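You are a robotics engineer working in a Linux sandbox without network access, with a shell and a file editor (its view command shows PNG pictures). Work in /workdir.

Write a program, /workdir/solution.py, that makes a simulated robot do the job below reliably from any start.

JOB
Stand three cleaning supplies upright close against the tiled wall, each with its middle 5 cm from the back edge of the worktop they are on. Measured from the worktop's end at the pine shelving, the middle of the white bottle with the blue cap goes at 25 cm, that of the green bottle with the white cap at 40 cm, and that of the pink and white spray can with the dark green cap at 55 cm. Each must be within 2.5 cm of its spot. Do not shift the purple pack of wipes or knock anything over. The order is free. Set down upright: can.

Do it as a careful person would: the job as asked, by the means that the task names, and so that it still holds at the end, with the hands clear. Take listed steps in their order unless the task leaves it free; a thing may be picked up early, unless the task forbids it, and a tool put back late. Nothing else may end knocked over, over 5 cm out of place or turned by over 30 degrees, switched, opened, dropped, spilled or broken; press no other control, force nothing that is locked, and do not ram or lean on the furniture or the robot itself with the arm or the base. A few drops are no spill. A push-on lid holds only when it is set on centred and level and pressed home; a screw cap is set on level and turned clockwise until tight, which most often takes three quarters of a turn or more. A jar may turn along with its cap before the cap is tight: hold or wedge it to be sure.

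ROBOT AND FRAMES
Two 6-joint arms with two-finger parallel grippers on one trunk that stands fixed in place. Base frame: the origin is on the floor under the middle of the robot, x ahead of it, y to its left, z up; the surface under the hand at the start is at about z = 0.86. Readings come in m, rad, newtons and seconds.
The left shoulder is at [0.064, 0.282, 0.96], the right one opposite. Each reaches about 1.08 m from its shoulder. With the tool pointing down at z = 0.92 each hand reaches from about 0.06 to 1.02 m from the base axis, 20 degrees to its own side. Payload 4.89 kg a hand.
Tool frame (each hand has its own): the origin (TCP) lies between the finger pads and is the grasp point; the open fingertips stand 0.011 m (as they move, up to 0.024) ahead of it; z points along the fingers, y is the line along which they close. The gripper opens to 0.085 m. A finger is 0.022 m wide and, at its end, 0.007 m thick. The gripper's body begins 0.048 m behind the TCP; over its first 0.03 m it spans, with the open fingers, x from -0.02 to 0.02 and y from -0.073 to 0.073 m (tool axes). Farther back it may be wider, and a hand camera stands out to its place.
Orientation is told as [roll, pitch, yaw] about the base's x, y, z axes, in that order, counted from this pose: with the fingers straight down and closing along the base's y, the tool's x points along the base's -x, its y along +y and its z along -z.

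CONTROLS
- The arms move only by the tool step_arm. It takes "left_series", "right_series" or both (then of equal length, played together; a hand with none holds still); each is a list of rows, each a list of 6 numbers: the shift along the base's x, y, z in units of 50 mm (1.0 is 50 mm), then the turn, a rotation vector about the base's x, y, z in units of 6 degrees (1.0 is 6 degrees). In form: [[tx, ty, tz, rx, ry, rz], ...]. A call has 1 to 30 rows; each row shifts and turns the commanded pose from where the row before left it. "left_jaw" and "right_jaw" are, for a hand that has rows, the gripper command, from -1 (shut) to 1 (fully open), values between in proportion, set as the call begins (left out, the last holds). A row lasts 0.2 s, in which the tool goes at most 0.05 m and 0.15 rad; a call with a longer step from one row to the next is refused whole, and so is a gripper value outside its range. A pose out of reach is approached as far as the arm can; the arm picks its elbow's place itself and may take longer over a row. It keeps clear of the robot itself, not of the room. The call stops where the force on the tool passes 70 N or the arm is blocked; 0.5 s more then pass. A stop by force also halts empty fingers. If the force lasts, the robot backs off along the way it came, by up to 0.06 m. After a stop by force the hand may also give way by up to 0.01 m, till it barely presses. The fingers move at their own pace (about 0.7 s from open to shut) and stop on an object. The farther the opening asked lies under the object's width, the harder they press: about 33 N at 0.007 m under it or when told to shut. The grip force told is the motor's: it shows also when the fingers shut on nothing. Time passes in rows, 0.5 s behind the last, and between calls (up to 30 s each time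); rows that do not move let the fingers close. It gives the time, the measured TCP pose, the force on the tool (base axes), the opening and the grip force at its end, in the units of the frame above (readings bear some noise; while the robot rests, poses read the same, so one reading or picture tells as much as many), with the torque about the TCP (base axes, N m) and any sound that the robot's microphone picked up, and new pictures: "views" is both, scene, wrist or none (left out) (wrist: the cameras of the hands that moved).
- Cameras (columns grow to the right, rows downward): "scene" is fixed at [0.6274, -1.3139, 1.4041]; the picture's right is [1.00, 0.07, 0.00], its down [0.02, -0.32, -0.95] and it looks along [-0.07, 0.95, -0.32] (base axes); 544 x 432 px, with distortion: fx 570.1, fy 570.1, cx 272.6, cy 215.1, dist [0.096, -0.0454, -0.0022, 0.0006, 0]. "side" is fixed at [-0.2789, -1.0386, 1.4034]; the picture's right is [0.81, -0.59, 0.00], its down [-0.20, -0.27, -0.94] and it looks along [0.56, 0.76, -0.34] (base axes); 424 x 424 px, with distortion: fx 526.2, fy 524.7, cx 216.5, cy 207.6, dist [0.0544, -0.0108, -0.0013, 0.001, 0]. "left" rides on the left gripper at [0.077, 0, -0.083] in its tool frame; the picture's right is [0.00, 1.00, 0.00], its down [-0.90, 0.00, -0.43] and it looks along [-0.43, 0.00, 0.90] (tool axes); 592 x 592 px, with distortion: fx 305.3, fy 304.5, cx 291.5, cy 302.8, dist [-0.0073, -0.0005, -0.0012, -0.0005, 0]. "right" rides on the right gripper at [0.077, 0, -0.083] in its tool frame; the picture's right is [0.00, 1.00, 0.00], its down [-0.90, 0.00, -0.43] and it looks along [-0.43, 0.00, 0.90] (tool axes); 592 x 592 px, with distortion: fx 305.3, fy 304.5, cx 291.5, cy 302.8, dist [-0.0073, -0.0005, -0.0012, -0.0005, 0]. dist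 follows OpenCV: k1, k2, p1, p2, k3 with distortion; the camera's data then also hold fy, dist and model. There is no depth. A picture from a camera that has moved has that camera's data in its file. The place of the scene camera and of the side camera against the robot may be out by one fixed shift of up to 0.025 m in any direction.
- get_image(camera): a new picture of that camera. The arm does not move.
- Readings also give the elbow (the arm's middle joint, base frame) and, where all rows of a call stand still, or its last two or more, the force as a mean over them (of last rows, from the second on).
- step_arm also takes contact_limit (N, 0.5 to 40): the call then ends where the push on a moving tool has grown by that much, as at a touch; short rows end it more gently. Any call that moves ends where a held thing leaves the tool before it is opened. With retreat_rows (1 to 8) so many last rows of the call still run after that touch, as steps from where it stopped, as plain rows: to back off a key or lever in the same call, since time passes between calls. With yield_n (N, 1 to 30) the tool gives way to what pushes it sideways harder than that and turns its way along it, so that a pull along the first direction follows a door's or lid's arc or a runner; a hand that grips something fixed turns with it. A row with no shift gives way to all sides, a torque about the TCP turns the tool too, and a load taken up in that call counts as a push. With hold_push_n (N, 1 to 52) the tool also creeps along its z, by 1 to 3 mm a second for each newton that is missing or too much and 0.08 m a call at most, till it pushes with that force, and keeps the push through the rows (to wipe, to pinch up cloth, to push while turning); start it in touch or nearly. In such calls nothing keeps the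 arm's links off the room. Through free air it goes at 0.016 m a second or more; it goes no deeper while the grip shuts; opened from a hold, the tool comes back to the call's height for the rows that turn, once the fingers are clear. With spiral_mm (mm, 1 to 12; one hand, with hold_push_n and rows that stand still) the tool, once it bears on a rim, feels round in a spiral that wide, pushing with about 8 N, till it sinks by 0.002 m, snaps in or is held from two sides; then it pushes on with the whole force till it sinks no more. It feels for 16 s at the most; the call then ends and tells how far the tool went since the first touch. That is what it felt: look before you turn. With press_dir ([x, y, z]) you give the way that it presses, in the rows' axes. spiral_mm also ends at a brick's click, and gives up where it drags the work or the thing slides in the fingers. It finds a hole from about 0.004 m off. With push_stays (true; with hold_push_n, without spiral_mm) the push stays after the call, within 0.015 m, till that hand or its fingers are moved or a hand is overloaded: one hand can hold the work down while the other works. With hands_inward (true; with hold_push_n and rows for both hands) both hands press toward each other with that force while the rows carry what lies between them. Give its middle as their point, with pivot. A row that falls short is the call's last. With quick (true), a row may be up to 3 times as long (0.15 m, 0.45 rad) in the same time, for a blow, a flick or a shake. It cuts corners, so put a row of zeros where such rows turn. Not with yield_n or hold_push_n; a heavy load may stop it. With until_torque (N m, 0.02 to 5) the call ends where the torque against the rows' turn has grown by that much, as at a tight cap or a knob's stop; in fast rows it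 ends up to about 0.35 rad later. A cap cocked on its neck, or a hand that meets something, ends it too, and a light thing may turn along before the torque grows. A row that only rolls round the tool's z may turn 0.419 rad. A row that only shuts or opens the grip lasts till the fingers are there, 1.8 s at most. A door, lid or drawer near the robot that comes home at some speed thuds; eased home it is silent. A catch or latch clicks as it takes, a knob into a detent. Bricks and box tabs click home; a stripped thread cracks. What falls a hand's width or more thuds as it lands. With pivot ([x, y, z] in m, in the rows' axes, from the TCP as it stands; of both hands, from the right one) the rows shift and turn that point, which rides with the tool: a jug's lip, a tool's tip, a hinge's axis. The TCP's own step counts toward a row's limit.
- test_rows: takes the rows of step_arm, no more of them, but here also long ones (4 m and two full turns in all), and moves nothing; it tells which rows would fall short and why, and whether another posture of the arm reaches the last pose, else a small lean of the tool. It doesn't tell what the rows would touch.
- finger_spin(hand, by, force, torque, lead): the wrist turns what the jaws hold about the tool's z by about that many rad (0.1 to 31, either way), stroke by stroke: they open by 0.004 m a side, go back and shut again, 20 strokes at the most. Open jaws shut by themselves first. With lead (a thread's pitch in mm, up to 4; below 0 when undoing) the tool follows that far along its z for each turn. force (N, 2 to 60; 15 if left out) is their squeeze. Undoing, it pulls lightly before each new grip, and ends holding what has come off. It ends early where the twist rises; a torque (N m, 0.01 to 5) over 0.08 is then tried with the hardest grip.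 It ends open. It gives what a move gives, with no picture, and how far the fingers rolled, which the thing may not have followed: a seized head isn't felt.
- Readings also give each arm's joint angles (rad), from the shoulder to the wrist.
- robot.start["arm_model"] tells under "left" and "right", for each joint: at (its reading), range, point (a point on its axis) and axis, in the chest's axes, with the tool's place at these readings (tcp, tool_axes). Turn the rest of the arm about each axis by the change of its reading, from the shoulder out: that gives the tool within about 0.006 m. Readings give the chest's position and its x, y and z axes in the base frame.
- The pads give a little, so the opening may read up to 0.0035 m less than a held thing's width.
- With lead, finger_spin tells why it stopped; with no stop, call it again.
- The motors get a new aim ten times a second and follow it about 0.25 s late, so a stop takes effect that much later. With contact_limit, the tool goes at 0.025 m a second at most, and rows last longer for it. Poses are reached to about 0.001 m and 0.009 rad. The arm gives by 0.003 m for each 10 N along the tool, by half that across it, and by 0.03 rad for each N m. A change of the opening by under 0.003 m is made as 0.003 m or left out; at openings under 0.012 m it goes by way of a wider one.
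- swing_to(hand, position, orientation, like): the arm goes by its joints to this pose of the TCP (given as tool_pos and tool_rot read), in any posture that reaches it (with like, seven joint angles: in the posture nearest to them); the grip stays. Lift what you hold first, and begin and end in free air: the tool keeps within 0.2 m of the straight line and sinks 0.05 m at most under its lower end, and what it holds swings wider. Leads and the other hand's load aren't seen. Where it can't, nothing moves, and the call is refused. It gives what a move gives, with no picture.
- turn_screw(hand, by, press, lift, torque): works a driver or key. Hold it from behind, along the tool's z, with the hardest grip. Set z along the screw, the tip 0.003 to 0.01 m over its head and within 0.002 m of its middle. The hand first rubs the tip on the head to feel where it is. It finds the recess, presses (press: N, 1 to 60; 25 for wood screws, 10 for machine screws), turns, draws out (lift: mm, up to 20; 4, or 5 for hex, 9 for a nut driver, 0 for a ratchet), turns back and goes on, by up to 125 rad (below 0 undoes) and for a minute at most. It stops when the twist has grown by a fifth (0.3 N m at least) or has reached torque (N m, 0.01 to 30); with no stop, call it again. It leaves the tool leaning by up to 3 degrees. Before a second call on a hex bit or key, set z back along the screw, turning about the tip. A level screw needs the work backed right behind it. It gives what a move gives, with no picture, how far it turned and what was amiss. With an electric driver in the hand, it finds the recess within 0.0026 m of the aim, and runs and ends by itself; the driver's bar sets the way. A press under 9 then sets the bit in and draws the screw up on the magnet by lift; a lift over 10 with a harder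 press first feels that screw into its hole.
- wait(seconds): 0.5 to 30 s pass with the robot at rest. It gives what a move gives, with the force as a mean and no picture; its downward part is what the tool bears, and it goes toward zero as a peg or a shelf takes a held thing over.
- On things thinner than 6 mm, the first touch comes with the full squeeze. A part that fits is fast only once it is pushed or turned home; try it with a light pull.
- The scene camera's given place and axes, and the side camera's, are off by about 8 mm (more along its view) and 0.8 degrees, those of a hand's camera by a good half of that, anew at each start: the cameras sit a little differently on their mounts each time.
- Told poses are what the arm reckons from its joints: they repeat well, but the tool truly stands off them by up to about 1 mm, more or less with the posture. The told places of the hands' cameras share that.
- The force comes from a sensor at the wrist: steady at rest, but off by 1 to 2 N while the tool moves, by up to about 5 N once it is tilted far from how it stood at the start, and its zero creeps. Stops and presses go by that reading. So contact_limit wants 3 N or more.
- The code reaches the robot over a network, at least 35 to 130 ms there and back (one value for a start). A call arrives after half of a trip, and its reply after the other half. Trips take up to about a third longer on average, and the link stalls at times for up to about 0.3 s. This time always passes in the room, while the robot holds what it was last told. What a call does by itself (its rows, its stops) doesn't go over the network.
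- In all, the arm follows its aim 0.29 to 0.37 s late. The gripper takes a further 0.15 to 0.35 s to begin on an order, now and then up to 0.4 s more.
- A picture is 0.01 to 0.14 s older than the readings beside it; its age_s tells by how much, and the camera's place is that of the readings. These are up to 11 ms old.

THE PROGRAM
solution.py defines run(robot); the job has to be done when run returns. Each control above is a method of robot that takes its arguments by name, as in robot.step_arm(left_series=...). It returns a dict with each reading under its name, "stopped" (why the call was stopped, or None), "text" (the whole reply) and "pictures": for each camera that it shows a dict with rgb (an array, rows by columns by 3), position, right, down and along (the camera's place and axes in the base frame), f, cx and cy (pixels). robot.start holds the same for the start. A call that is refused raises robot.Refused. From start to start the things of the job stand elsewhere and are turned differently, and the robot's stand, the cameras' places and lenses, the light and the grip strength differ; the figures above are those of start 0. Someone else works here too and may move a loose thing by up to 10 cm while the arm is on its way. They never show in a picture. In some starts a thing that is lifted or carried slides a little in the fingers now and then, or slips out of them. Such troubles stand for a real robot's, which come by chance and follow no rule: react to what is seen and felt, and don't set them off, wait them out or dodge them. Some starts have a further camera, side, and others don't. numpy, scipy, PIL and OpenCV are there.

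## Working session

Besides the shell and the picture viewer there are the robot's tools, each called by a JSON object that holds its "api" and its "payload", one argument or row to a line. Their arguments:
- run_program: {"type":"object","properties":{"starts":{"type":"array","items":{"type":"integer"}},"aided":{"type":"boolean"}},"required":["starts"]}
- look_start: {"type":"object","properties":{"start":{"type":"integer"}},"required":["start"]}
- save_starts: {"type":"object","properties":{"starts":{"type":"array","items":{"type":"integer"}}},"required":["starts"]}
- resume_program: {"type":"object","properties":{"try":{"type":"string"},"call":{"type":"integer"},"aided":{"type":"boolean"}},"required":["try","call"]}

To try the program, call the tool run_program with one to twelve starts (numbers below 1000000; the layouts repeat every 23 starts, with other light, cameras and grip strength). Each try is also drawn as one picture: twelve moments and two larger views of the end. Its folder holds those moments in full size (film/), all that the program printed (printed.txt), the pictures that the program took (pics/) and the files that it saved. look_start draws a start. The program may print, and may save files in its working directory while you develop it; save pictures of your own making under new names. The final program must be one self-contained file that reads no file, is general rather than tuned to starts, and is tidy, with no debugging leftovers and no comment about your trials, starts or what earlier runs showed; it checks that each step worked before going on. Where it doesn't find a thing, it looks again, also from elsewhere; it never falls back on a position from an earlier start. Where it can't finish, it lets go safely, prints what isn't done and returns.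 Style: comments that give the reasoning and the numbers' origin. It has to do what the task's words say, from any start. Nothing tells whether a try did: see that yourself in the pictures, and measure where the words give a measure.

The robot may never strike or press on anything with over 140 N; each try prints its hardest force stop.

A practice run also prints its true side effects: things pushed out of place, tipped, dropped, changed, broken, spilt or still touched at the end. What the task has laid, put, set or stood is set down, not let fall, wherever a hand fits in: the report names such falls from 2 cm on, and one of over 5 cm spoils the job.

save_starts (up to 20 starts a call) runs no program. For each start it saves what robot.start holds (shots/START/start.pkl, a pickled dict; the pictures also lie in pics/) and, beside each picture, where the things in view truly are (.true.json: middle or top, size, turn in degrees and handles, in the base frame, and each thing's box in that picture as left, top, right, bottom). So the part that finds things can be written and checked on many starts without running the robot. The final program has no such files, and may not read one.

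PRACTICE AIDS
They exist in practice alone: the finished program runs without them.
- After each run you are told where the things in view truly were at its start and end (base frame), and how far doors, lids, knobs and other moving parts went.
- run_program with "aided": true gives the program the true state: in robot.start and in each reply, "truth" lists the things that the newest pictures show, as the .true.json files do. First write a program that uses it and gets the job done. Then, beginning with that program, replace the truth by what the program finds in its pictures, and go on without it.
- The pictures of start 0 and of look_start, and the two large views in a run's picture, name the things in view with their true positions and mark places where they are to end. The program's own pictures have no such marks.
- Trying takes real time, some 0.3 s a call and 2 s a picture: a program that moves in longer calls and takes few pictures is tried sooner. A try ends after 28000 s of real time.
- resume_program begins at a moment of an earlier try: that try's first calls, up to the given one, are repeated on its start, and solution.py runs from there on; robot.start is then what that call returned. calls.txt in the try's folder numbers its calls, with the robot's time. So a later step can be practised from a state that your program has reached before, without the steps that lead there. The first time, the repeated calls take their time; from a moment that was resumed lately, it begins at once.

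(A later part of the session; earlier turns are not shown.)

```bash
cd /workdir; cat > tr.py <<'E'
import json,glob,pickle,numpy as np
def truth(s):
    T={}
    for f in glob.glob(f'shots/{s}/pics/*.true.json'):
        for t in json.load(open(f))['things']:
            T.setdefault(t['name'],t)
    return T
def start(s): return pickle.load(open(f'shots/{s}/start.pkl','rb'))
E
python3 -c "
from tr import *
for s in range(40):
    T=truth(s); d=start(s)
    print(s, d['left_tool_pos'],d['right_tool_pos'], 'WT',T.get('kitchen unit worktop'), list(d['pictures']))
    for n in ['cream cleaner','washing-up liquid','air freshener can','pack of floor wipes']:
        t=T.get(n)
        print('    ',n,t and (t['centre'],t['size'],t['yaw'],t['tilt']))
"
python3 -c "
from tr import *
import collections
c=collections.Counter()
for s in range(40): c.update(truth(s).keys())
print(c)"
```

```text
0 [0.5264, 0.2995, 1.1443] [0.5948, -0.2939, 1.1153] WT {'name': 'kitchen unit worktop', 'top': [0.591, -0.253, 0.86], 'size': [1.292, 0.776], 'yaw': -90.0} ['scene', 'right', 'left', 'side']
     cream cleaner ([0.537, 0.163, 0.963], [0.08, 0.046, 0.205], 0.0, 0)
     washing-up liquid ([0.321, 0.037, 0.972], [0.078, 0.05, 0.225], 0.0, 0)
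     air freshener can ([0.447, -0.073, 0.957], [0.057, 0.057, 0.195], 23.0, 0)
     pack of floor wipes ([0.311, -0.351, 0.886], [0.215, 0.112, 0.053], 109.0, 0)
1 [0.5036, 0.2456, 1.1468] [0.4508, -0.1457, 1.1675] WT {'name': 'kitchen unit worktop', 'top': [0.591, -0.253, 0.86], 'size': [1.292, 0.776], 'yaw': -90.0} ['scene', 'right', 'left', 'side']
     cream cleaner ([0.572, 0.302, 0.963], [0.08, 0.046, 0.205], 0.0, 0)
     washing-up liquid ([0.391, 0.182, 0.972], [0.078, 0.05, 0.225], 0.0, 0)
     air freshener can ([0.42, -0.262, 0.957], [0.057, 0.057, 0.195], -47.0, 0)
     pack of floor wipes ([0.246, -0.441, 0.886], [0.215, 0.112, 0.053], 92.0, 0)
2 [0.4936, 0.2658, 1.2038] [0.529, -0.1856, 1.138] WT {'name': 'kitchen unit worktop', 'top': [0.591, -0.253, 0.86], 'size': [1.292, 0.776], 'yaw': -90.0} ['scene', 'right', 'left', 'side']
     cream cleaner ([0.241, 0.177, 0.963], [0.08, 0.046, 0.205], 0.0, 0)
     washing-up liquid ([0.459, 0.005, 0.972], [0.078, 0.05, 0.225], 0.0, 0)
     air freshener can ([0.428, 0.12, 0.957], [0.057, 0.057, 0.195], 26.0, 0)
     pack of floor wipes ([0.279, -0.126, 0.886], [0.215, 0.112, 0.053], -98.0, 0)
3 [0.4894, 0.2726, 1.1736] [0.5279, -0.1891, 1.1948] WT {'name': 'kitchen unit worktop', 'top': [0.591, -0.203, 0.86], 'size': [1.292, 0.776], 'yaw': -90.0} ['scene', 'right', 'left', 'side']
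     cream cleaner ([0.118, 0.122, 0.82], [0.08, 0.046, 0.205], -20.0, 90)
     washing-up liquid ([0.397, 0.0, 0.972], [0.078, 0.05, 0.225], 0.0, 0)
     air freshener can ([0.383, 0.151, 0.957], [0.057, 0.057, 0.195], -107.0, 0)
     pack of floor wipes ([0.338, -0.381, 0.886], [0.215, 0.112, 0.053], 48.0, 0)
4 [0.5482, 0.1193, 1.146] [0.6116, -0.4936, 1.1199] WT {'name': 'kitchen unit worktop', 'top': [0.641, -0.303, 0.86], 'size': [1.292, 0.776], 'yaw': -90.0} ['scene', 'right', 'left', 'side']
     cream cleaner ([0.475, -0.131, 0.963], [0.08, 0.046, 0.205], 0.0, 0)
     washing-up liquid ([0.366, -0.042, 0.972], [0.078, 0.05, 0.225], 0.0, 0)
     air freshener can ([0.373, -0.497, 0.957], [0.057, 0.057, 0.195], 117.0, 0)
     pack of floor wipes ([0.326, -0.735, 0.886], [0.215, 0.112, 0.053], 163.0, 0)
5 [0.5122, 0.2272, 1.2083] [0.4584, -0.1217, 1.2026] WT {'name': 'kitchen unit worktop', 'top': [0.591, -0.203, 0.86], 'size': [1.292, 0.776], 'yaw': -90.0} ['scene', 'right', 'left', 'side']
     cream cleaner ([0.463, 0.246, 0.963], [0.08, 0.046, 0.205], 0.0, 0)
     washing-up liquid ([0.293, 0.178, 0.972], [0.078, 0.05, 0.225], 0.0, 0)
     air freshener can ([0.228, -0.119, 0.957], [0.057, 0.057, 0.195], 71.0, 0)
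     pack of floor wipes ([0.337, -0.414, 0.886], [0.215, 0.112, 0.053], -171.0, 0)
6 [0.3661, 0.1297, 1.1584] [0.537, -0.1609, 1.115] WT {'name': 'kitchen unit worktop', 'top': [0.591, -0.253, 0.86], 'size': [1.292, 0.776], 'yaw': -90.0} ['scene', 'right', 'left', 'side']
     cream cleaner ([0.277, 0.185, 0.963], [0.08, 0.046, 0.205], 0.0, 0)
     washing-up liquid ([0.554, 0.154, 0.972], [0.078, 0.05, 0.225], 0.0, 0)
     air freshener can ([0.424, -0.192, 0.957], [0.057, 0.057, 0.195], -64.0, 0)
     pack of floor wipes ([0.332, -0.516, 0.886], [0.215, 0.112, 0.053], -168.0, 0)
7 [0.5065, 0.2403, 1.1719] [0.5431, -0.3009, 1.1858] WT {'name': 'kitchen unit worktop', 'top': [0.591, -0.253, 0.86], 'size': [1.292, 0.776], 'yaw': -90.0} ['scene', 'right', 'left', 'side']
     cream cleaner ([0.38, 0.051, 0.963], [0.08, 0.046, 0.205], 0.0, 0)
     washing-up liquid ([0.281, -0.1, 0.972], [0.078, 0.05, 0.225], 0.0, 0)
     air freshener can ([0.418, -0.12, 0.957], [0.057, 0.057, 0.195], 79.0, 0)
     pack of floor wipes ([0.299, -0.434, 0.886], [0.215, 0.112, 0.053], 20.0, 0)
8 [0.54, 0.1476, 1.1554] [0.4902, -0.2718, 1.2074] WT {'name': 'kitchen unit worktop', 'top': [0.641, -0.303, 0.86], 'size': [1.292, 0.776], 'yaw': -90.0} ['scene', 'right', 'left', 'side']
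     cream cleaner ([0.299, 0.132, 0.963], [0.08, 0.046, 0.205], 0.0, 0)
     washing-up liquid ([0.275, -0.101, 0.972], [0.078, 0.05, 0.225], 0.0, 0)
     air freshener can ([0.456, -0.501, 0.957], [0.057, 0.057, 0.195], -52.0, 0)
     pack of floor wipes ([0.34, -0.675, 0.886], [0.215, 0.112, 0.053], -10.0, 0)
9 [0.4643, 0.0935, 1.2069] [0.6235, -0.4118, 1.1389] WT {'name': 'kitchen unit worktop', 'top': [0.641, -0.303, 0.86], 'size': [1.292, 0.776], 'yaw': -90.0} ['scene', 'right', 'left', 'side']
     cream cleaner ([0.318, 0.048, 0.963], [0.08, 0.046, 0.205], 0.0, 0)
     washing-up liquid ([0.853, -0.149, 0.885], [0.078, 0.05, 0.225], 150.0, 90)
     air freshener can ([0.442, -0.351, 0.957], [0.057, 0.057, 0.195], -45.0, 0)
     pack of floor wipes ([0.354, -0.67, 0.886], [0.215, 0.112, 0.053], 89.0, 0)
10 [0.4508, 0.1473, 1.2076] [0.5594, -0.2098, 1.1492] WT {'name': 'kitchen unit worktop', 'top': [0.591, -0.253, 0.86], 'size': [1.292, 0.776], 'yaw': -90.0} ['scene', 'right', 'left', 'side']
     cream cleaner ([0.24, 0.183, 0.963], [0.08, 0.046, 0.205], 0.0, 0)
     washing-up liquid ([0.246, -0.12, 0.972], [0.078, 0.05, 0.225], 0.0, 0)
     air freshener can ([0.334, -0.086, 0.957], [0.057, 0.057, 0.195], -105.0, 0)
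     pack of floor wipes ([0.335, -0.535, 0.886], [0.215, 0.112, 0.053], -151.0, 0)
11 [0.4934, 0.266, 1.1319] [0.5495, -0.1081, 1.1171] WT {'name': 'kitchen unit worktop', 'top': [0.591, -0.253, 0.86], 'size': [1.292, 0.776], 'yaw': -90.0} ['scene', 'right', 'left', 'side']
     cream cleaner ([0.441, 0.379, 0.963], [0.08, 0.046, 0.205], 0.0, 0)
     washing-up liquid ([0.452, 0.19, 0.972], [0.078, 0.05, 0.225], 0.0, 0)
     air freshener can ([0.325, -0.037, 0.957], [0.057, 0.057, 0.195], 12.0, 0)
     pack of floor wipes ([0.286, -0.304, 0.886], [0.215, 0.112, 0.053], 7.0, 0)
12 [0.5365, 0.345, 1.159] [0.4669, -0.0808, 1.199] WT {'name': 'kitchen unit worktop', 'top': [0.641, -0.203, 0.86], 'size': [1.292, 0.776], 'yaw': -90.0} ['scene', 'right', 'left', 'side']
     cream cleaner ([0.551, 0.404, 0.963], [0.08, 0.046, 0.205], 0.0, 0)
     washing-up liquid ([0.376, 0.124, 0.972], [0.078, 0.05, 0.225], 0.0, 0)
     air freshener can ([0.387, 0.021, 0.957], [0.057, 0.057, 0.195], 129.0, 0)
     pack of floor wipes ([0.334, -0.153, 0.886], [0.215, 0.112, 0.053], -42.0, 0)
13 [0.3622, 0.4272, 1.1205] [0.4742, -0.0126, 1.1718] WT {'name': 'kitchen unit worktop', 'top': [0.591, -0.053, 0.86], 'size': [1.292, 0.776], 'yaw': -90.0} ['scene', 'right', 'left', 'side']
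     cream cleaner ([0.528, 0.534, 0.963], [0.08, 0.046, 0.205], 0.0, 0)
     washing-up liquid ([0.272, 0.446, 0.972], [0.078, 0.05, 0.225], 0.0, 0)
     air freshener can ([0.263, 0.097, 0.957], [0.057, 0.057, 0.195], -17.0, 0)
     pack of floor wipes ([0.321, -0.152, 0.886], [0.215, 0.112, 0.053], 141.0, 0)
14 [0.4763, 0.2955, 1.1612] [0.5285, -0.1869, 1.1211] WT {'name': 'kitchen unit worktop', 'top': [0.591, -0.303, 0.86], 'size': [1.292, 0.776], 'yaw': -90.0} ['scene', 'right', 'left', 'side']
     cream cleaner ([0.491, 0.11, 0.963], [0.08, 0.046, 0.205], 0.0, 0)
     washing-up liquid ([0.257, 0.195, 0.972], [0.078, 0.05, 0.225], 0.0, 0)
     air freshener can ([0.46, 0.194, 0.957], [0.057, 0.057, 0.195], 126.0, 0)
     pack of floor wipes ([0.273, -0.44, 0.886], [0.215, 0.112, 0.053], 78.0, 0)
15 [0.4515, 0.1445, 1.2121] [0.5038, -0.2462, 1.208] WT {'name': 'kitchen unit worktop', 'top': [0.591, -0.303, 0.86], 'size': [1.292, 0.776], 'yaw': -90.0} ['scene', 'right', 'left', 'side']
     cream cleaner ([0.409, 0.117, 0.963], [0.08, 0.046, 0.205], 0.0, 0)
     washing-up liquid ([0.269, -0.114, 0.972], [0.078, 0.05, 0.225], 0.0, 0)
     air freshener can ([0.457, -0.173, 0.957], [0.057, 0.057, 0.195], 29.0, 0)
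     pack of floor wipes ([0.332, -0.801, 0.886], [0.215, 0.112, 0.053], -100.0, 0)
16 [0.5107, 0.2292, 1.1668] [0.5328, -0.1752, 1.1655] WT {'name': 'kitchen unit worktop', 'top': [0.641, -0.203, 0.86], 'size': [1.292, 0.776], 'yaw': -90.0} ['scene', 'right', 'left', 'side']
     cream cleaner ([0.504, 0.146, 0.963], [0.08, 0.046, 0.205], 0.0, 0)
     washing-up liquid ([0.286, -0.027, 0.972], [0.078, 0.05, 0.225], 0.0, 0)
     air freshener can ([0.379, 0.028, 0.957], [0.057, 0.057, 0.195], 91.0, 0)
     pack of floor wipes ([0.303, -0.534, 0.886], [0.215, 0.112, 0.053], 91.0, 0)
17 [0.5019, 0.2496, 1.166] [0.5365, -0.1618, 1.1707] WT {'name': 'kitchen unit worktop', 'top': [0.591, -0.303, 0.86], 'size': [1.292, 0.776], 'yaw': -90.0} ['scene', 'right', 'left', 'side']
     cream cleaner ([0.232, 0.177, 0.963], [0.08, 0.046, 0.205], 0.0, 0)
     washing-up liquid ([0.41, 0.193, 0.972], [0.078, 0.05, 0.225], 0.0, 0)
     air freshener can ([0.391, -0.158, 0.957], [0.057, 0.057, 0.195], 24.0, 0)
     pack of floor wipes ([0.355, -0.418, 0.886], [0.215, 0.112, 0.053], -104.0, 0)
18 [0.5008, 0.2515, 1.1884] [0.5354, -0.1639, 1.1085] WT {'name': 'kitchen unit worktop', 'top': [0.641, -0.303, 0.86], 'size': [1.292, 0.776], 'yaw': -90.0} ['scene', 'right', 'left', 'side']
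     cream cleaner ([0.555, 0.276, 0.963], [0.08, 0.046, 0.205], 0.0, 0)
     washing-up liquid ([0.291, 0.008, 0.972], [0.078, 0.05, 0.225], 0.0, 0)
     air freshener can ([0.338, 0.087, 0.957], [0.057, 0.057, 0.195], -158.0, 0)
     pack of floor wipes ([0.351, -0.359, 0.886], [0.215, 0.112, 0.053], 101.0, 0)
19 [0.4849, 0.2817, 1.1409] [0.5129, -0.2819, 1.1416] WT {'name': 'kitchen unit worktop', 'top': [0.591, -0.253, 0.86], 'size': [1.292, 0.776], 'yaw': -90.0} ['scene', 'right', 'left', 'side']
     cream cleaner ([0.459, 0.358, 0.963], [0.08, 0.046, 0.205], 0.0, 0)
     washing-up liquid ([0.4, 0.296, 0.972], [0.078, 0.05, 0.225], 0.0, 0)
     air freshener can ([0.252, 0.131, 0.957], [0.057, 0.057, 0.195], 47.0, 0)
     pack of floor wipes ([0.379, -0.138, 0.886], [0.215, 0.112, 0.053], -83.0, 0)
20 [0.5015, 0.2505, 1.1379] [0.5304, -0.1806, 1.1208] WT {'name': 'kitchen unit worktop', 'top': [0.591, -0.203, 0.86], 'size': [1.292, 0.776], 'yaw': -90.0} ['scene', 'right', 'left', 'side']
     cream cleaner ([0.442, 0.168, 0.963], [0.08, 0.046, 0.205], 0.0, 0)
     washing-up liquid ([0.275, 0.011, 0.972], [0.078, 0.05, 0.225], 0.0, 0)
     air freshener can ([0.233, -0.198, 0.957], [0.057, 0.057, 0.195], -160.0, 0)
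     pack of floor wipes ([0.308, -0.429, 0.886], [0.215, 0.112, 0.053], 176.0, 0)
21 [0.5467, 0.1239, 1.1238] [0.6136, -0.3693, 1.1126] WT {'name': 'kitchen unit worktop', 'top': [0.591, -0.303, 0.86], 'size': [1.292, 0.776], 'yaw': -90.0} ['scene', 'right', 'left', 'side']
     cream cleaner ([0.425, 0.03, 0.963], [0.08, 0.046, 0.205], 0.0, 0)
     washing-up liquid ([0.274, -0.331, 0.972], [0.078, 0.05, 0.225], 0.0, 0)
     air freshener can ([0.406, -0.175, 0.957], [0.057, 0.057, 0.195], -132.0, 0)
     pack of floor wipes ([0.296, -0.562, 0.886], [0.215, 0.112, 0.053], 173.0, 0)
22 [0.4849, 0.2821, 1.1338] [0.5421, -0.1412, 1.1129] WT {'name': 'kitchen unit worktop', 'top': [0.591, -0.203, 0.86], 'size': [1.292, 0.776], 'yaw': -90.0} ['scene', 'right', 'left', 'side']
     cream cleaner ([0.432, 0.264, 0.963], [0.08, 0.046, 0.205], 0.0, 0)
     washing-up liquid ([0.343, 0.149, 0.972], [0.078, 0.05, 0.225], 0.0, 0)
     air freshener can ([0.443, -0.015, 0.957], [0.057, 0.057, 0.195], 152.0, 0)
     pack of floor wipes ([0.356, -0.375, 0.886], [0.215, 0.112, 0.053], 70.0, 0)
23 [0.4885, 0.274, 1.177] [0.5355, -0.1664, 1.1586] WT {'name': 'kitchen unit worktop', 'top': [0.591, -0.253, 0.86], 'size': [1.292, 0.776], 'yaw': -90.0} ['scene', 'right', 'left', 'side']
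     cream cleaner ([0.537, 0.163, 0.963], [0.08, 0.046, 0.205], 0.0, 0)
     washing-up liquid ([0.321, 0.037, 0.972], [0.078, 0.05, 0.225], 0.0, 0)
     air freshener can ([0.447, -0.073, 0.957], [0.057, 0.057, 0.195], 23.0, 0)
     pack of floor wipes ([0.311, -0.351, 0.886], [0.215, 0.112, 0.053], 109.0, 0)
24 [0.4961, 0.2615, 1.1504] [0.5251, -0.1951, 1.1437] WT {'name': 'kitchen unit worktop', 'top': [0.591, -0.253, 0.86], 'size': [1.292, 0.776], 'yaw': -90.0} ['scene', 'right', 'left', 'side']
     cream cleaner ([0.572, 0.302, 0.963], [0.08, 0.046, 0.205], 0.0, 0)
     washing-up liquid ([0.391, 0.182, 0.972], [0.078, 0.05, 0.225], 0.0, 0)
     air freshener can ([0.42, -0.262, 0.957], [0.057, 0.057, 0.195], -47.0, 0)
     pack of floor wipes ([0.246, -0.441, 0.886], [0.215, 0.112, 0.053], 92.0, 0)
25 [0.4936, 0.2661, 1.1249] [0.5457, -0.1281, 1.1241] WT {'name': 'kitchen unit worktop', 'top': [0.591, -0.253, 0.86], 'size': [1.292, 0.776], 'yaw': -90.0} ['scene', 'right', 'left', 'side']
     cream cleaner ([0.241, 0.177, 0.963], [0.08, 0.046, 0.205], 0.0, 0)
     washing-up liquid ([0.459, 0.005, 0.972], [0.078, 0.05, 0.225], 0.0, 0)
     air freshener can ([0.428, 0.12, 0.957], [0.057, 0.057, 0.195], 26.0, 0)
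     pack of floor wipes ([0.279, -0.126, 0.886], [0.215, 0.112, 0.053], -98.0, 0)
26 [0.473, 0.3013, 1.2031] [0.5286, -0.1868, 1.1062] WT {'name': 'kitchen unit worktop', 'top': [0.591, -0.203, 0.86], 'size': [1.292, 0.776], 'yaw': -90.0} ['scene', 'right', 'left', 'side']
     cream cleaner ([0.118, 0.122, 0.82], [0.08, 0.046, 0.205], -20.0, 90)
     washing-up liquid ([0.397, 0.0, 0.972], [0.078, 0.05, 0.225], 0.0, 0)
     air freshener can ([0.383, 0.151, 0.957], [0.057, 0.057, 0.195], -107.0, 0)
     pack of floor wipes ([0.338, -0.381, 0.886], [0.215, 0.112, 0.053], 48.0, 0)
27 [0.4696, 0.0658, 1.1307] [0.5986, -0.4458, 1.1375] WT {'name': 'kitchen unit worktop', 'top': [0.641, -0.303, 0.86], 'size': [1.292, 0.776], 'yaw': -90.0} ['scene', 'right', 'left', 'side']
     cream cleaner ([0.475, -0.131, 0.963], [0.08, 0.046, 0.205], 0.0, 0)
     washing-up liquid ([0.366, -0.042, 0.972], [0.078, 0.05, 0.225], 0.0, 0)
     air freshener can ([0.373, -0.497, 0.957], [0.057, 0.057, 0.195], 117.0, 0)
     pack of floor wipes ([0.326, -0.735, 0.886], [0.215, 0.112, 0.053], 163.0, 0)
28 [0.4742, 0.2983, 1.165] [0.5482, -0.1162, 1.1307] WT {'name': 'kitchen unit worktop', 'top': [0.591, -0.203, 0.86], 'size': [1.292, 0.776], 'yaw': -90.0} ['scene', 'right', 'left', 'side']
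     cream cleaner ([0.463, 0.246, 0.963], [0.08, 0.046, 0.205], 0.0, 0)
     washing-up liquid ([0.293, 0.178, 0.972], [0.078, 0.05, 0.225], 0.0, 0)
     air freshener can ([0.228, -0.119, 0.957], [0.057, 0.057, 0.195], 71.0, 0)
     pack of floor wipes ([0.337, -0.414, 0.886], [0.215, 0.112, 0.053], -171.0, 0)
29 [0.4391, 0.1784, 1.1964] [0.5273, -0.1895, 1.1383] WT {'name': 'kitchen unit worktop', 'top': [0.591, -0.253, 0.86], 'size': [1.292, 0.776], 'yaw': -90.0} ['scene', 'right', 'left', 'side']
     cream cleaner ([0.277, 0.185, 0.963], [0.08, 0.046, 0.205], 0.0, 0)
     washing-up liquid ([0.554, 0.154, 0.972], [0.078, 0.05, 0.225], 0.0, 0)
     air freshener can ([0.424, -0.192, 0.957], [0.057, 0.057, 0.195], -64.0, 0)
     pack of floor wipes ([0.332, -0.516, 0.886], [0.215, 0.112, 0.053], -168.0, 0)
30 [0.5349, 0.1685, 1.107] [0.5807, -0.3453, 1.1215] WT {'name': 'kitchen unit worktop', 'top': [0.591, -0.253, 0.86], 'size': [1.292, 0.776], 'yaw': -90.0} ['scene', 'right', 'left', 'side']
     cream cleaner ([0.38, 0.051, 0.963], [0.08, 0.046, 0.205], 0.0, 0)
     washing-up liquid ([0.281, -0.1, 0.972], [0.078, 0.05, 0.225], 0.0, 0)
     air freshener can ([0.418, -0.12, 0.957], [0.057, 0.057, 0.195], 79.0, 0)
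     pack of floor wipes ([0.299, -0.434, 0.886], [0.215, 0.112, 0.053], 20.0, 0)
31 [0.4506, 0.1487, 1.1983] [0.4927, -0.2679, 1.161] WT {'name': 'kitchen unit worktop', 'top': [0.641, -0.303, 0.86], 'size': [1.292, 0.776], 'yaw': -90.0} ['scene', 'right', 'left', 'side']
     cream cleaner ([0.299, 0.132, 0.963], [0.08, 0.046, 0.205], 0.0, 0)
     washing-up liquid ([0.275, -0.101, 0.972], [0.078, 0.05, 0.225], 0.0, 0)
     air freshener can ([0.456, -0.501, 0.957], [0.057, 0.057, 0.195], -52.0, 0)
     pack of floor wipes ([0.34, -0.675, 0.886], [0.215, 0.112, 0.053], -10.0, 0)
32 [0.5419, 0.1432, 1.1663] [0.5884, -0.3944, 1.1191] WT {'name': 'kitchen unit worktop', 'top': [0.641, -0.303, 0.86], 'size': [1.292, 0.776], 'yaw': -90.0} ['scene', 'right', 'left', 'side']
     cream cleaner ([0.318, 0.048, 0.963], [0.08, 0.046, 0.205], 0.0, 0)
     washing-up liquid ([0.853, -0.149, 0.885], [0.078, 0.05, 0.225], 150.0, 90)
     air freshener can ([0.442, -0.351, 0.957], [0.057, 0.057, 0.195], -45.0, 0)
     pack of floor wipes ([0.354, -0.67, 0.886], [0.215, 0.112, 0.053], 89.0, 0)
33 [0.4528, 0.1414, 1.198] [0.5625, -0.3132, 1.1947] WT {'name': 'kitchen unit worktop', 'top': [0.591, -0.253, 0.86], 'size': [1.292, 0.776], 'yaw': -90.0} ['scene', 'right', 'left', 'side']
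     cream cleaner ([0.24, 0.183, 0.963], [0.08, 0.046, 0.205], 0.0, 0)
     washing-up liquid ([0.246, -0.12, 0.972], [0.078, 0.05, 0.225], 0.0, 0)
     air freshener can ([0.334, -0.086, 0.957], [0.057, 0.057, 0.195], -105.0, 0)
     pack of floor wipes ([0.335, -0.535, 0.886], [0.215, 0.112, 0.053], -151.0, 0)
34 [0.5079, 0.2374, 1.1641] [0.5518, -0.0992, 1.1192] WT {'name': 'kitchen unit worktop', 'top': [0.591, -0.253, 0.86], 'size': [1.292, 0.776], 'yaw': -90.0} ['scene', 'right', 'left', 'side']
     cream cleaner ([0.441, 0.379, 0.963], [0.08, 0.046, 0.205], 0.0, 0)
     washing-up liquid ([0.452, 0.19, 0.972], [0.078, 0.05, 0.225], 0.0, 0)
     air freshener can ([0.325, -0.037, 0.957], [0.057, 0.057, 0.195], 12.0, 0)
     pack of floor wipes ([0.286, -0.304, 0.886], [0.215, 0.112, 0.053], 7.0, 0)
35 [0.493, 0.2669, 1.2082] [0.4685, -0.0756, 1.1321] WT {'name': 'kitchen unit worktop', 'top': [0.641, -0.203, 0.86], 'size': [1.292, 0.776], 'yaw': -90.0} ['scene', 'right', 'left', 'side']
     cream cleaner ([0.551, 0.404, 0.963], [0.08, 0.046, 0.205], 0.0, 0)
     washing-up liquid ([0.376, 0.124, 0.972], [0.078, 0.05, 0.225], 0.0, 0)
     air freshener can ([0.387, 0.021, 0.957], [0.057, 0.057, 0.195], 129.0, 0)
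     pack of floor wipes ([0.334, -0.153, 0.886], [0.215, 0.112, 0.053], -42.0, 0)
36 [0.498, 0.4441, 1.2073] [0.4744, -0.0013, 1.1296] WT {'name': 'kitchen unit worktop', 'top': [0.591, -0.053, 0.86], 'size': [1.292, 0.776], 'yaw': -90.0} ['scene', 'right', 'left', 'side']
     cream cleaner ([0.528, 0.534, 0.963], [0.08, 0.046, 0.205], 0.0, 0)
     washing-up liquid ([0.272, 0.446, 0.972], [0.078, 0.05, 0.225], 0.0, 0)
     air freshener can ([0.263, 0.097, 0.957], [0.057, 0.057, 0.195], -17.0, 0)
     pack of floor wipes ([0.321, -0.152, 0.886], [0.215, 0.112, 0.053], 141.0, 0)
37 [0.5075, 0.2394, 1.1731] [0.5382, -0.1578, 1.1442] WT {'name': 'kitchen unit worktop', 'top': [0.591, -0.303, 0.86], 'size': [1.292, 0.776], 'yaw': -90.0} ['scene', 'right', 'left', 'side']
     cream cleaner ([0.491, 0.11, 0.963], [0.08, 0.046, 0.205], 0.0, 0)
     washing-up liquid ([0.257, 0.195, 0.972], [0.078, 0.05, 0.225], 0.0, 0)
     air freshener can ([0.46, 0.194, 0.957], [0.057, 0.057, 0.195], 126.0, 0)
     pack of floor wipes ([0.273, -0.44, 0.886], [0.215, 0.112, 0.053], 78.0, 0)
38 [0.4403, 0.1764, 1.123] [0.4961, -0.2613, 1.1941] WT {'name': 'kitchen unit worktop', 'top': [0.591, -0.303, 0.86], 'size': [1.292, 0.776], 'yaw': -90.0} ['scene', 'right', 'left', 'side']
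     cream cleaner ([0.409, 0.117, 0.963], [0.08, 0.046, 0.205], 0.0, 0)
     washing-up liquid ([0.269, -0.114, 0.972], [0.078, 0.05, 0.225], 0.0, 0)
     air freshener can ([0.457, -0.173, 0.957], [0.057, 0.057, 0.195], 29.0, 0)
     pack of floor wipes ([0.332, -0.801, 0.886], [0.215, 0.112, 0.053], -100.0, 0)
39 [0.495, 0.2629, 1.1821] [0.5967, -0.2042, 1.1037] WT {'name': 'kitchen unit worktop', 'top': [0.641, -0.203, 0.86], 'size': [1.292, 0.776], 'yaw': -90.0} ['scene', 'right', 'left', 'side']
     cream cleaner ([0.504, 0.146, 0.963], [0.08, 0.046, 0.205], 0.0, 0)
     washing-up liquid ([0.286, -0.027, 0.972], [0.078, 0.05, 0.225], 0.0, 0)
     air freshener can ([0.379, 0.028, 0.957], [0.057, 0.057, 0.195], 91.0, 0)
     pack of floor wipes ([0.303, -0.534, 0.886], [0.215, 0.112, 0.053], 91.0, 0)
Counter({'cream cleaner': 40, 'kitchen unit worktop': 40, 'washing-up liquid': 40, 'air freshener can': 40, 'pack of floor wipes': 40, 'wooden scrubbing brush': 40, 'lid': 39, 'cream cleaner flip lid': 38, 'sponge': 38, 'towel roll': 34, 'steel scourer': 28, 'vinegar bowl': 26, 'vinegar mister button': 26, 'vinegar mister cap': 25, 'nail brush': 25, 'spray arm': 25, 'water mister button': 21, 'water mister cap': 21, 'sign slider': 18, 'water jug': 11, 'dishwasher sign': 10, 'mug': 5, 'soap mister button': 3, 'soap mister cap': 2, 'vinegar mister': 1})
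```

```bash
cd /workdir; python3 -c "
from tr import *
import cv2
for cam,name in [('scene','m_scene')]:
  for part in range(2):
    ims=[]
    for s in range(part*12,part*12+12):
        im=start(s)['pictures'][cam]['rgb'][:,:,::-1].copy()
        im=cv2.resize(im,(500,400))
        cv2.putText(im,str(s),(5,25),0,0.9,(0,255,255),2); ims.append(im)
    cv2.imwrite(f'pics/{name}{part}.png',np.vstack([np.hstack(ims[i*4:i*4+4]) for i in range(3)]))
"
```

```text
(no output)
```

View /workdir/pics/m_scene0.png

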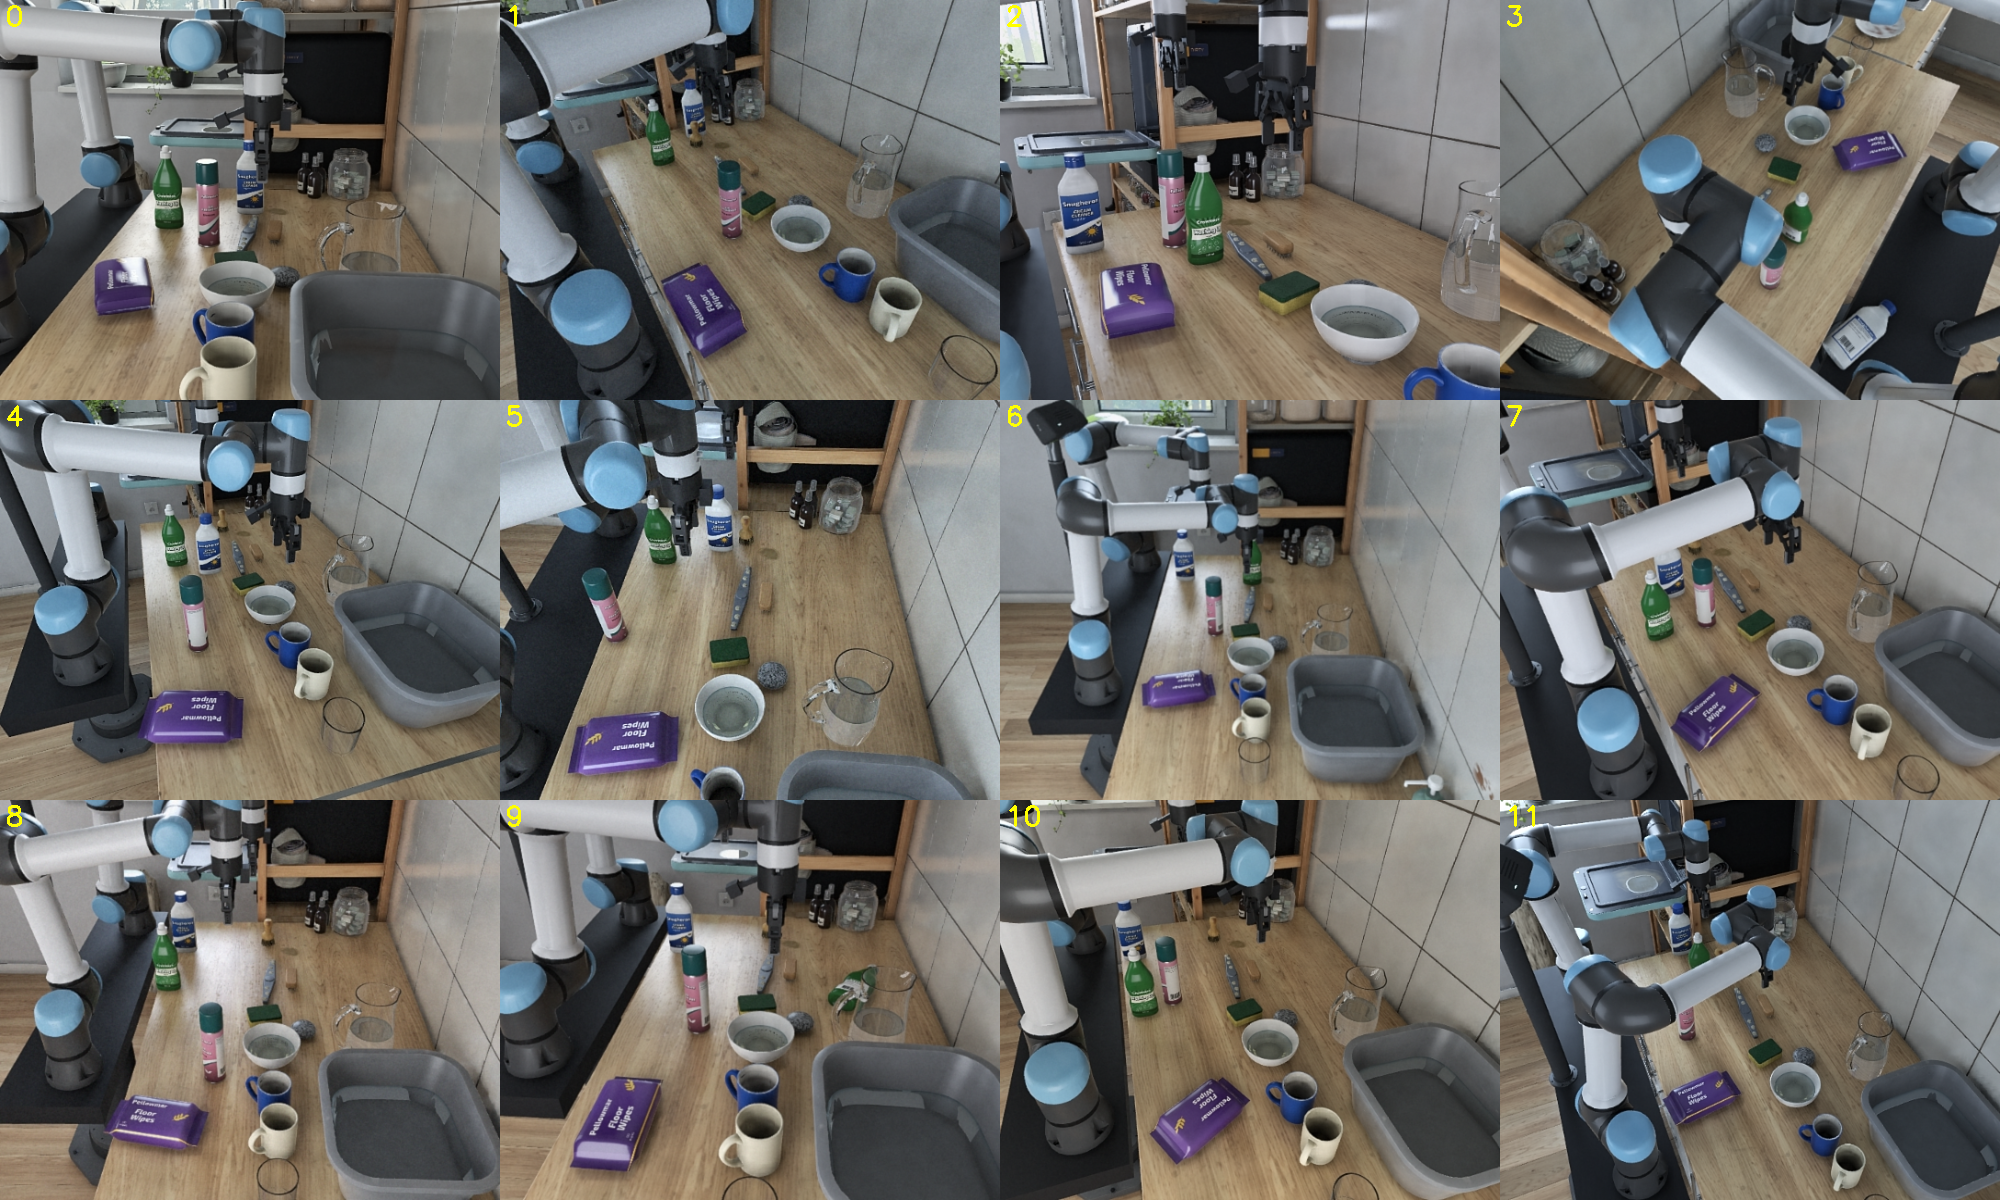

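View /workdir/pics/m_scene1.png

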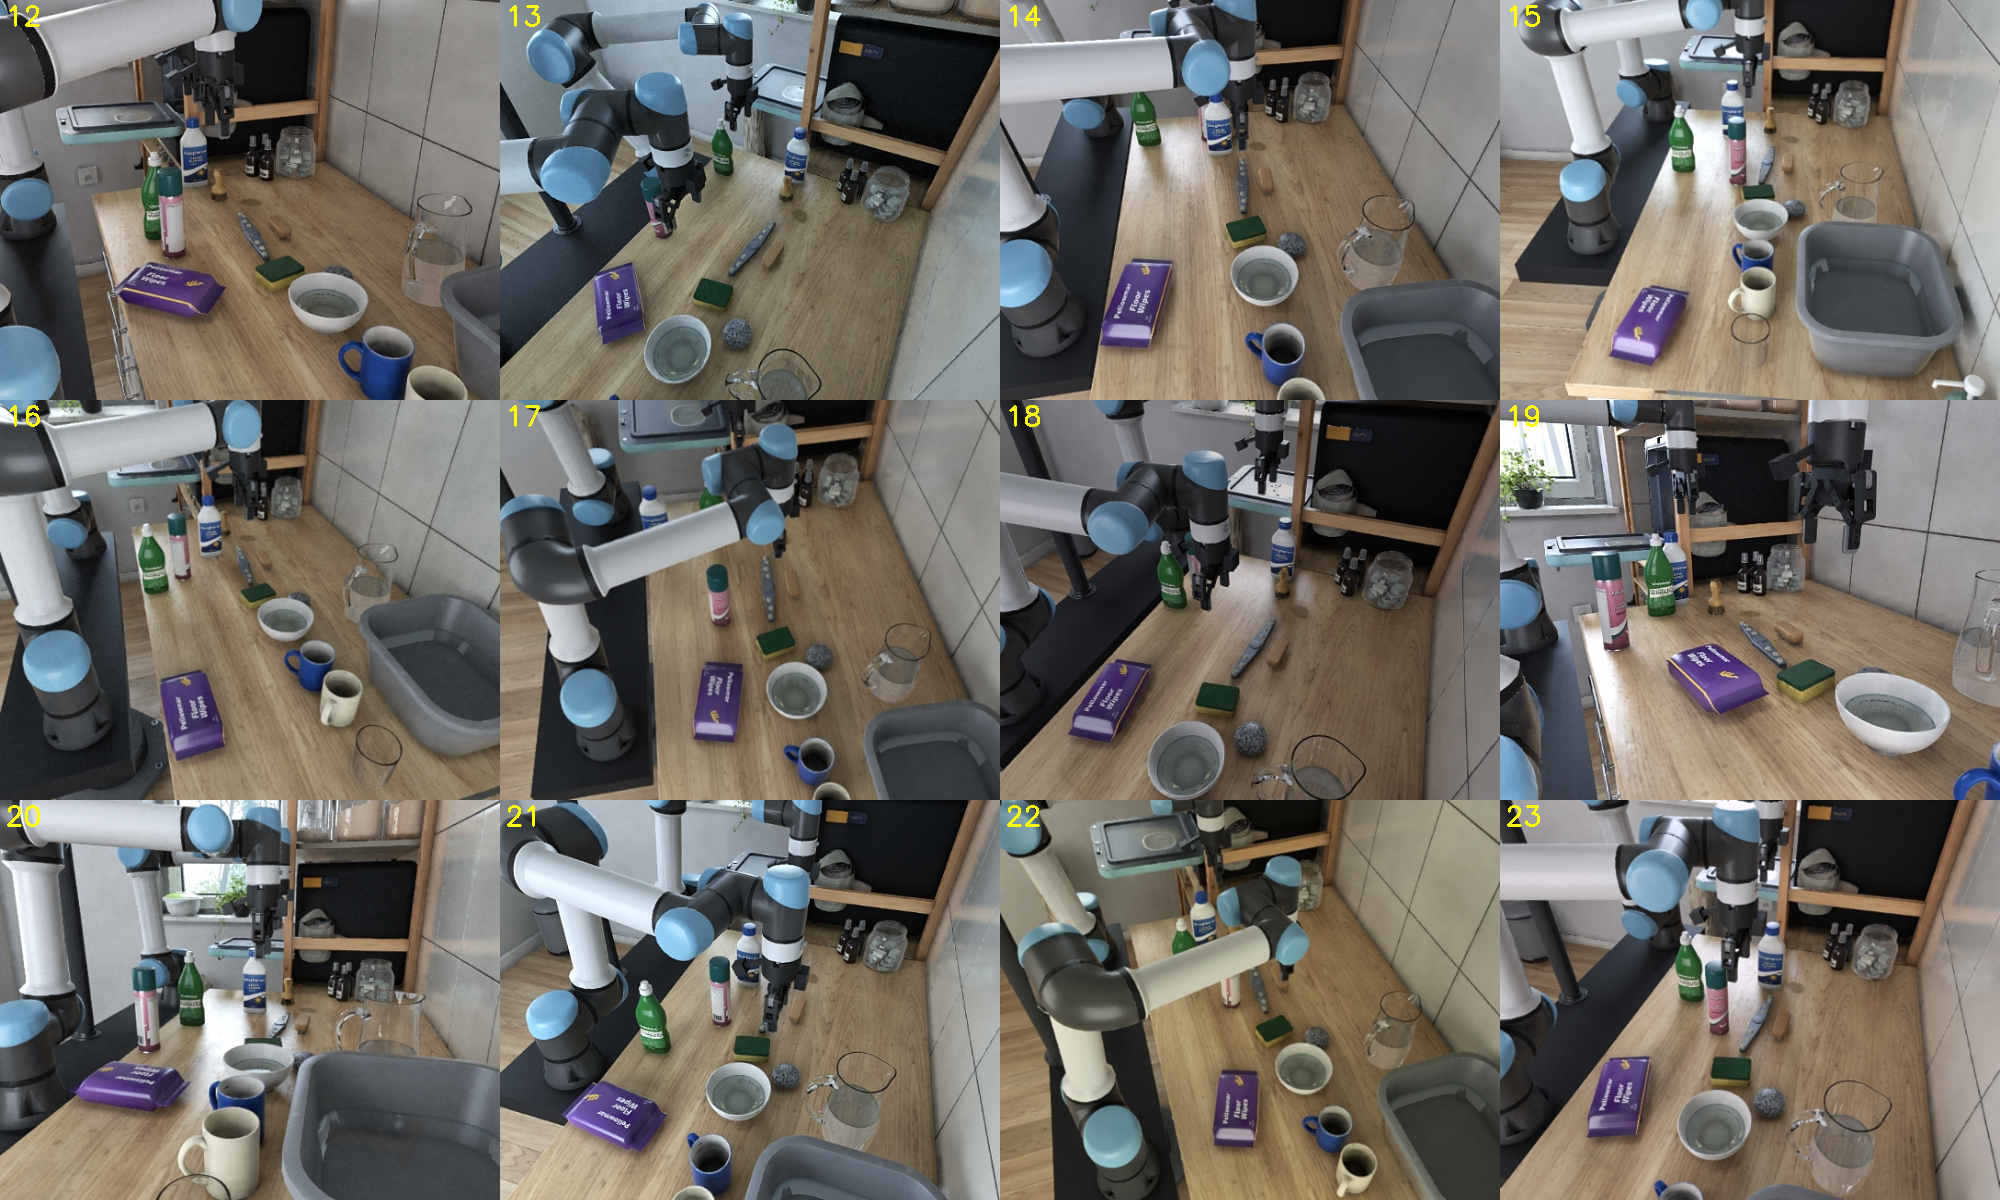

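{"api": "look_start", "payload": {
  "start": 3
}}

```text
clock: 0.0
left_tool_pos: [0.4894, 0.2726, 1.1736]
left_tool_rot: [-0.002, 0.002, 0.0]
left_ft_force: [0.0, 0.0, 0.0]
left_wrist_torque: [0.0, 0.0, 0.0]
left_gripper_width: 0.0852
left_gripper_force: 0.1
left_joint angles: [0.03, -0.133, 0.0, 1.614, 1.48, 1.569, 0.031]
left_elbow: [0.004, 0.415, 1.381]
right_tool_pos: [0.5279, -0.1891, 1.1948]
right_tool_rot: [0.0, 0.0, -0.002]
right_ft_force: [0.0, 0.0, 0.0]
right_wrist_torque: [0.0, 0.0, 0.0]
right_gripper_width: 0.0852
right_gripper_force: 0.1
right_joint angles: [0.199, 0.037, 0.0, 1.401, 1.438, 1.571, 0.201]
right_elbow: [0.074, -0.4099, 1.385]
chest position: [0.0, 0.0, 0.96]
chest axes: [[1.0, 0.0, 0.0], [0.0, 1.0, 0.0], [0.0, 0.0, 1.0]]
pictures: runs/003_start3/pics/000_scene.png, runs/003_start3/pics/000_right.png, runs/003_start3/pics/000_left.png, runs/003_start3/pics/000_side.png
```

{"api": "look_start", "payload": {
  "start": 9
}}

```text
clock: 0.0
left_tool_pos: [0.4643, 0.0935, 1.2069]
left_tool_rot: [0.002, -0.002, -0.005]
left_ft_force: [0.0, 0.0, 0.0]
left_wrist_torque: [0.0, 0.0, 0.0]
left_gripper_width: 0.0852
left_gripper_force: 0.0
left_joint angles: [0.419, 0.037, 0.0, 1.37, 1.407, 1.573, 0.415]
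left_elbow: [0.071, 0.407, 1.385]
right_tool_pos: [0.6235, -0.4118, 1.1389]
right_tool_rot: [0.0, 0.0, 0.0]
right_ft_force: [0.0, 0.0, 0.0]
right_wrist_torque: [0.0, 0.0, 0.0]
right_gripper_width: 0.0852
right_gripper_force: 0.1
right_joint angles: [-0.225, 0.131, 0.0, 1.442, 1.573, 1.571, -0.225]
right_elbow: [0.116, -0.4261, 1.3811]
chest position: [-0.0001, -0.0001, 0.96]
chest axes: [[1.0, 0.0, 0.0], [0.0, 1.0, 0.0], [0.0, 0.0, 1.0]]
pictures: runs/004_start9/pics/000_scene.png, runs/004_start9/pics/000_right.png, runs/004_start9/pics/000_left.png, runs/004_start9/pics/000_side.png
```

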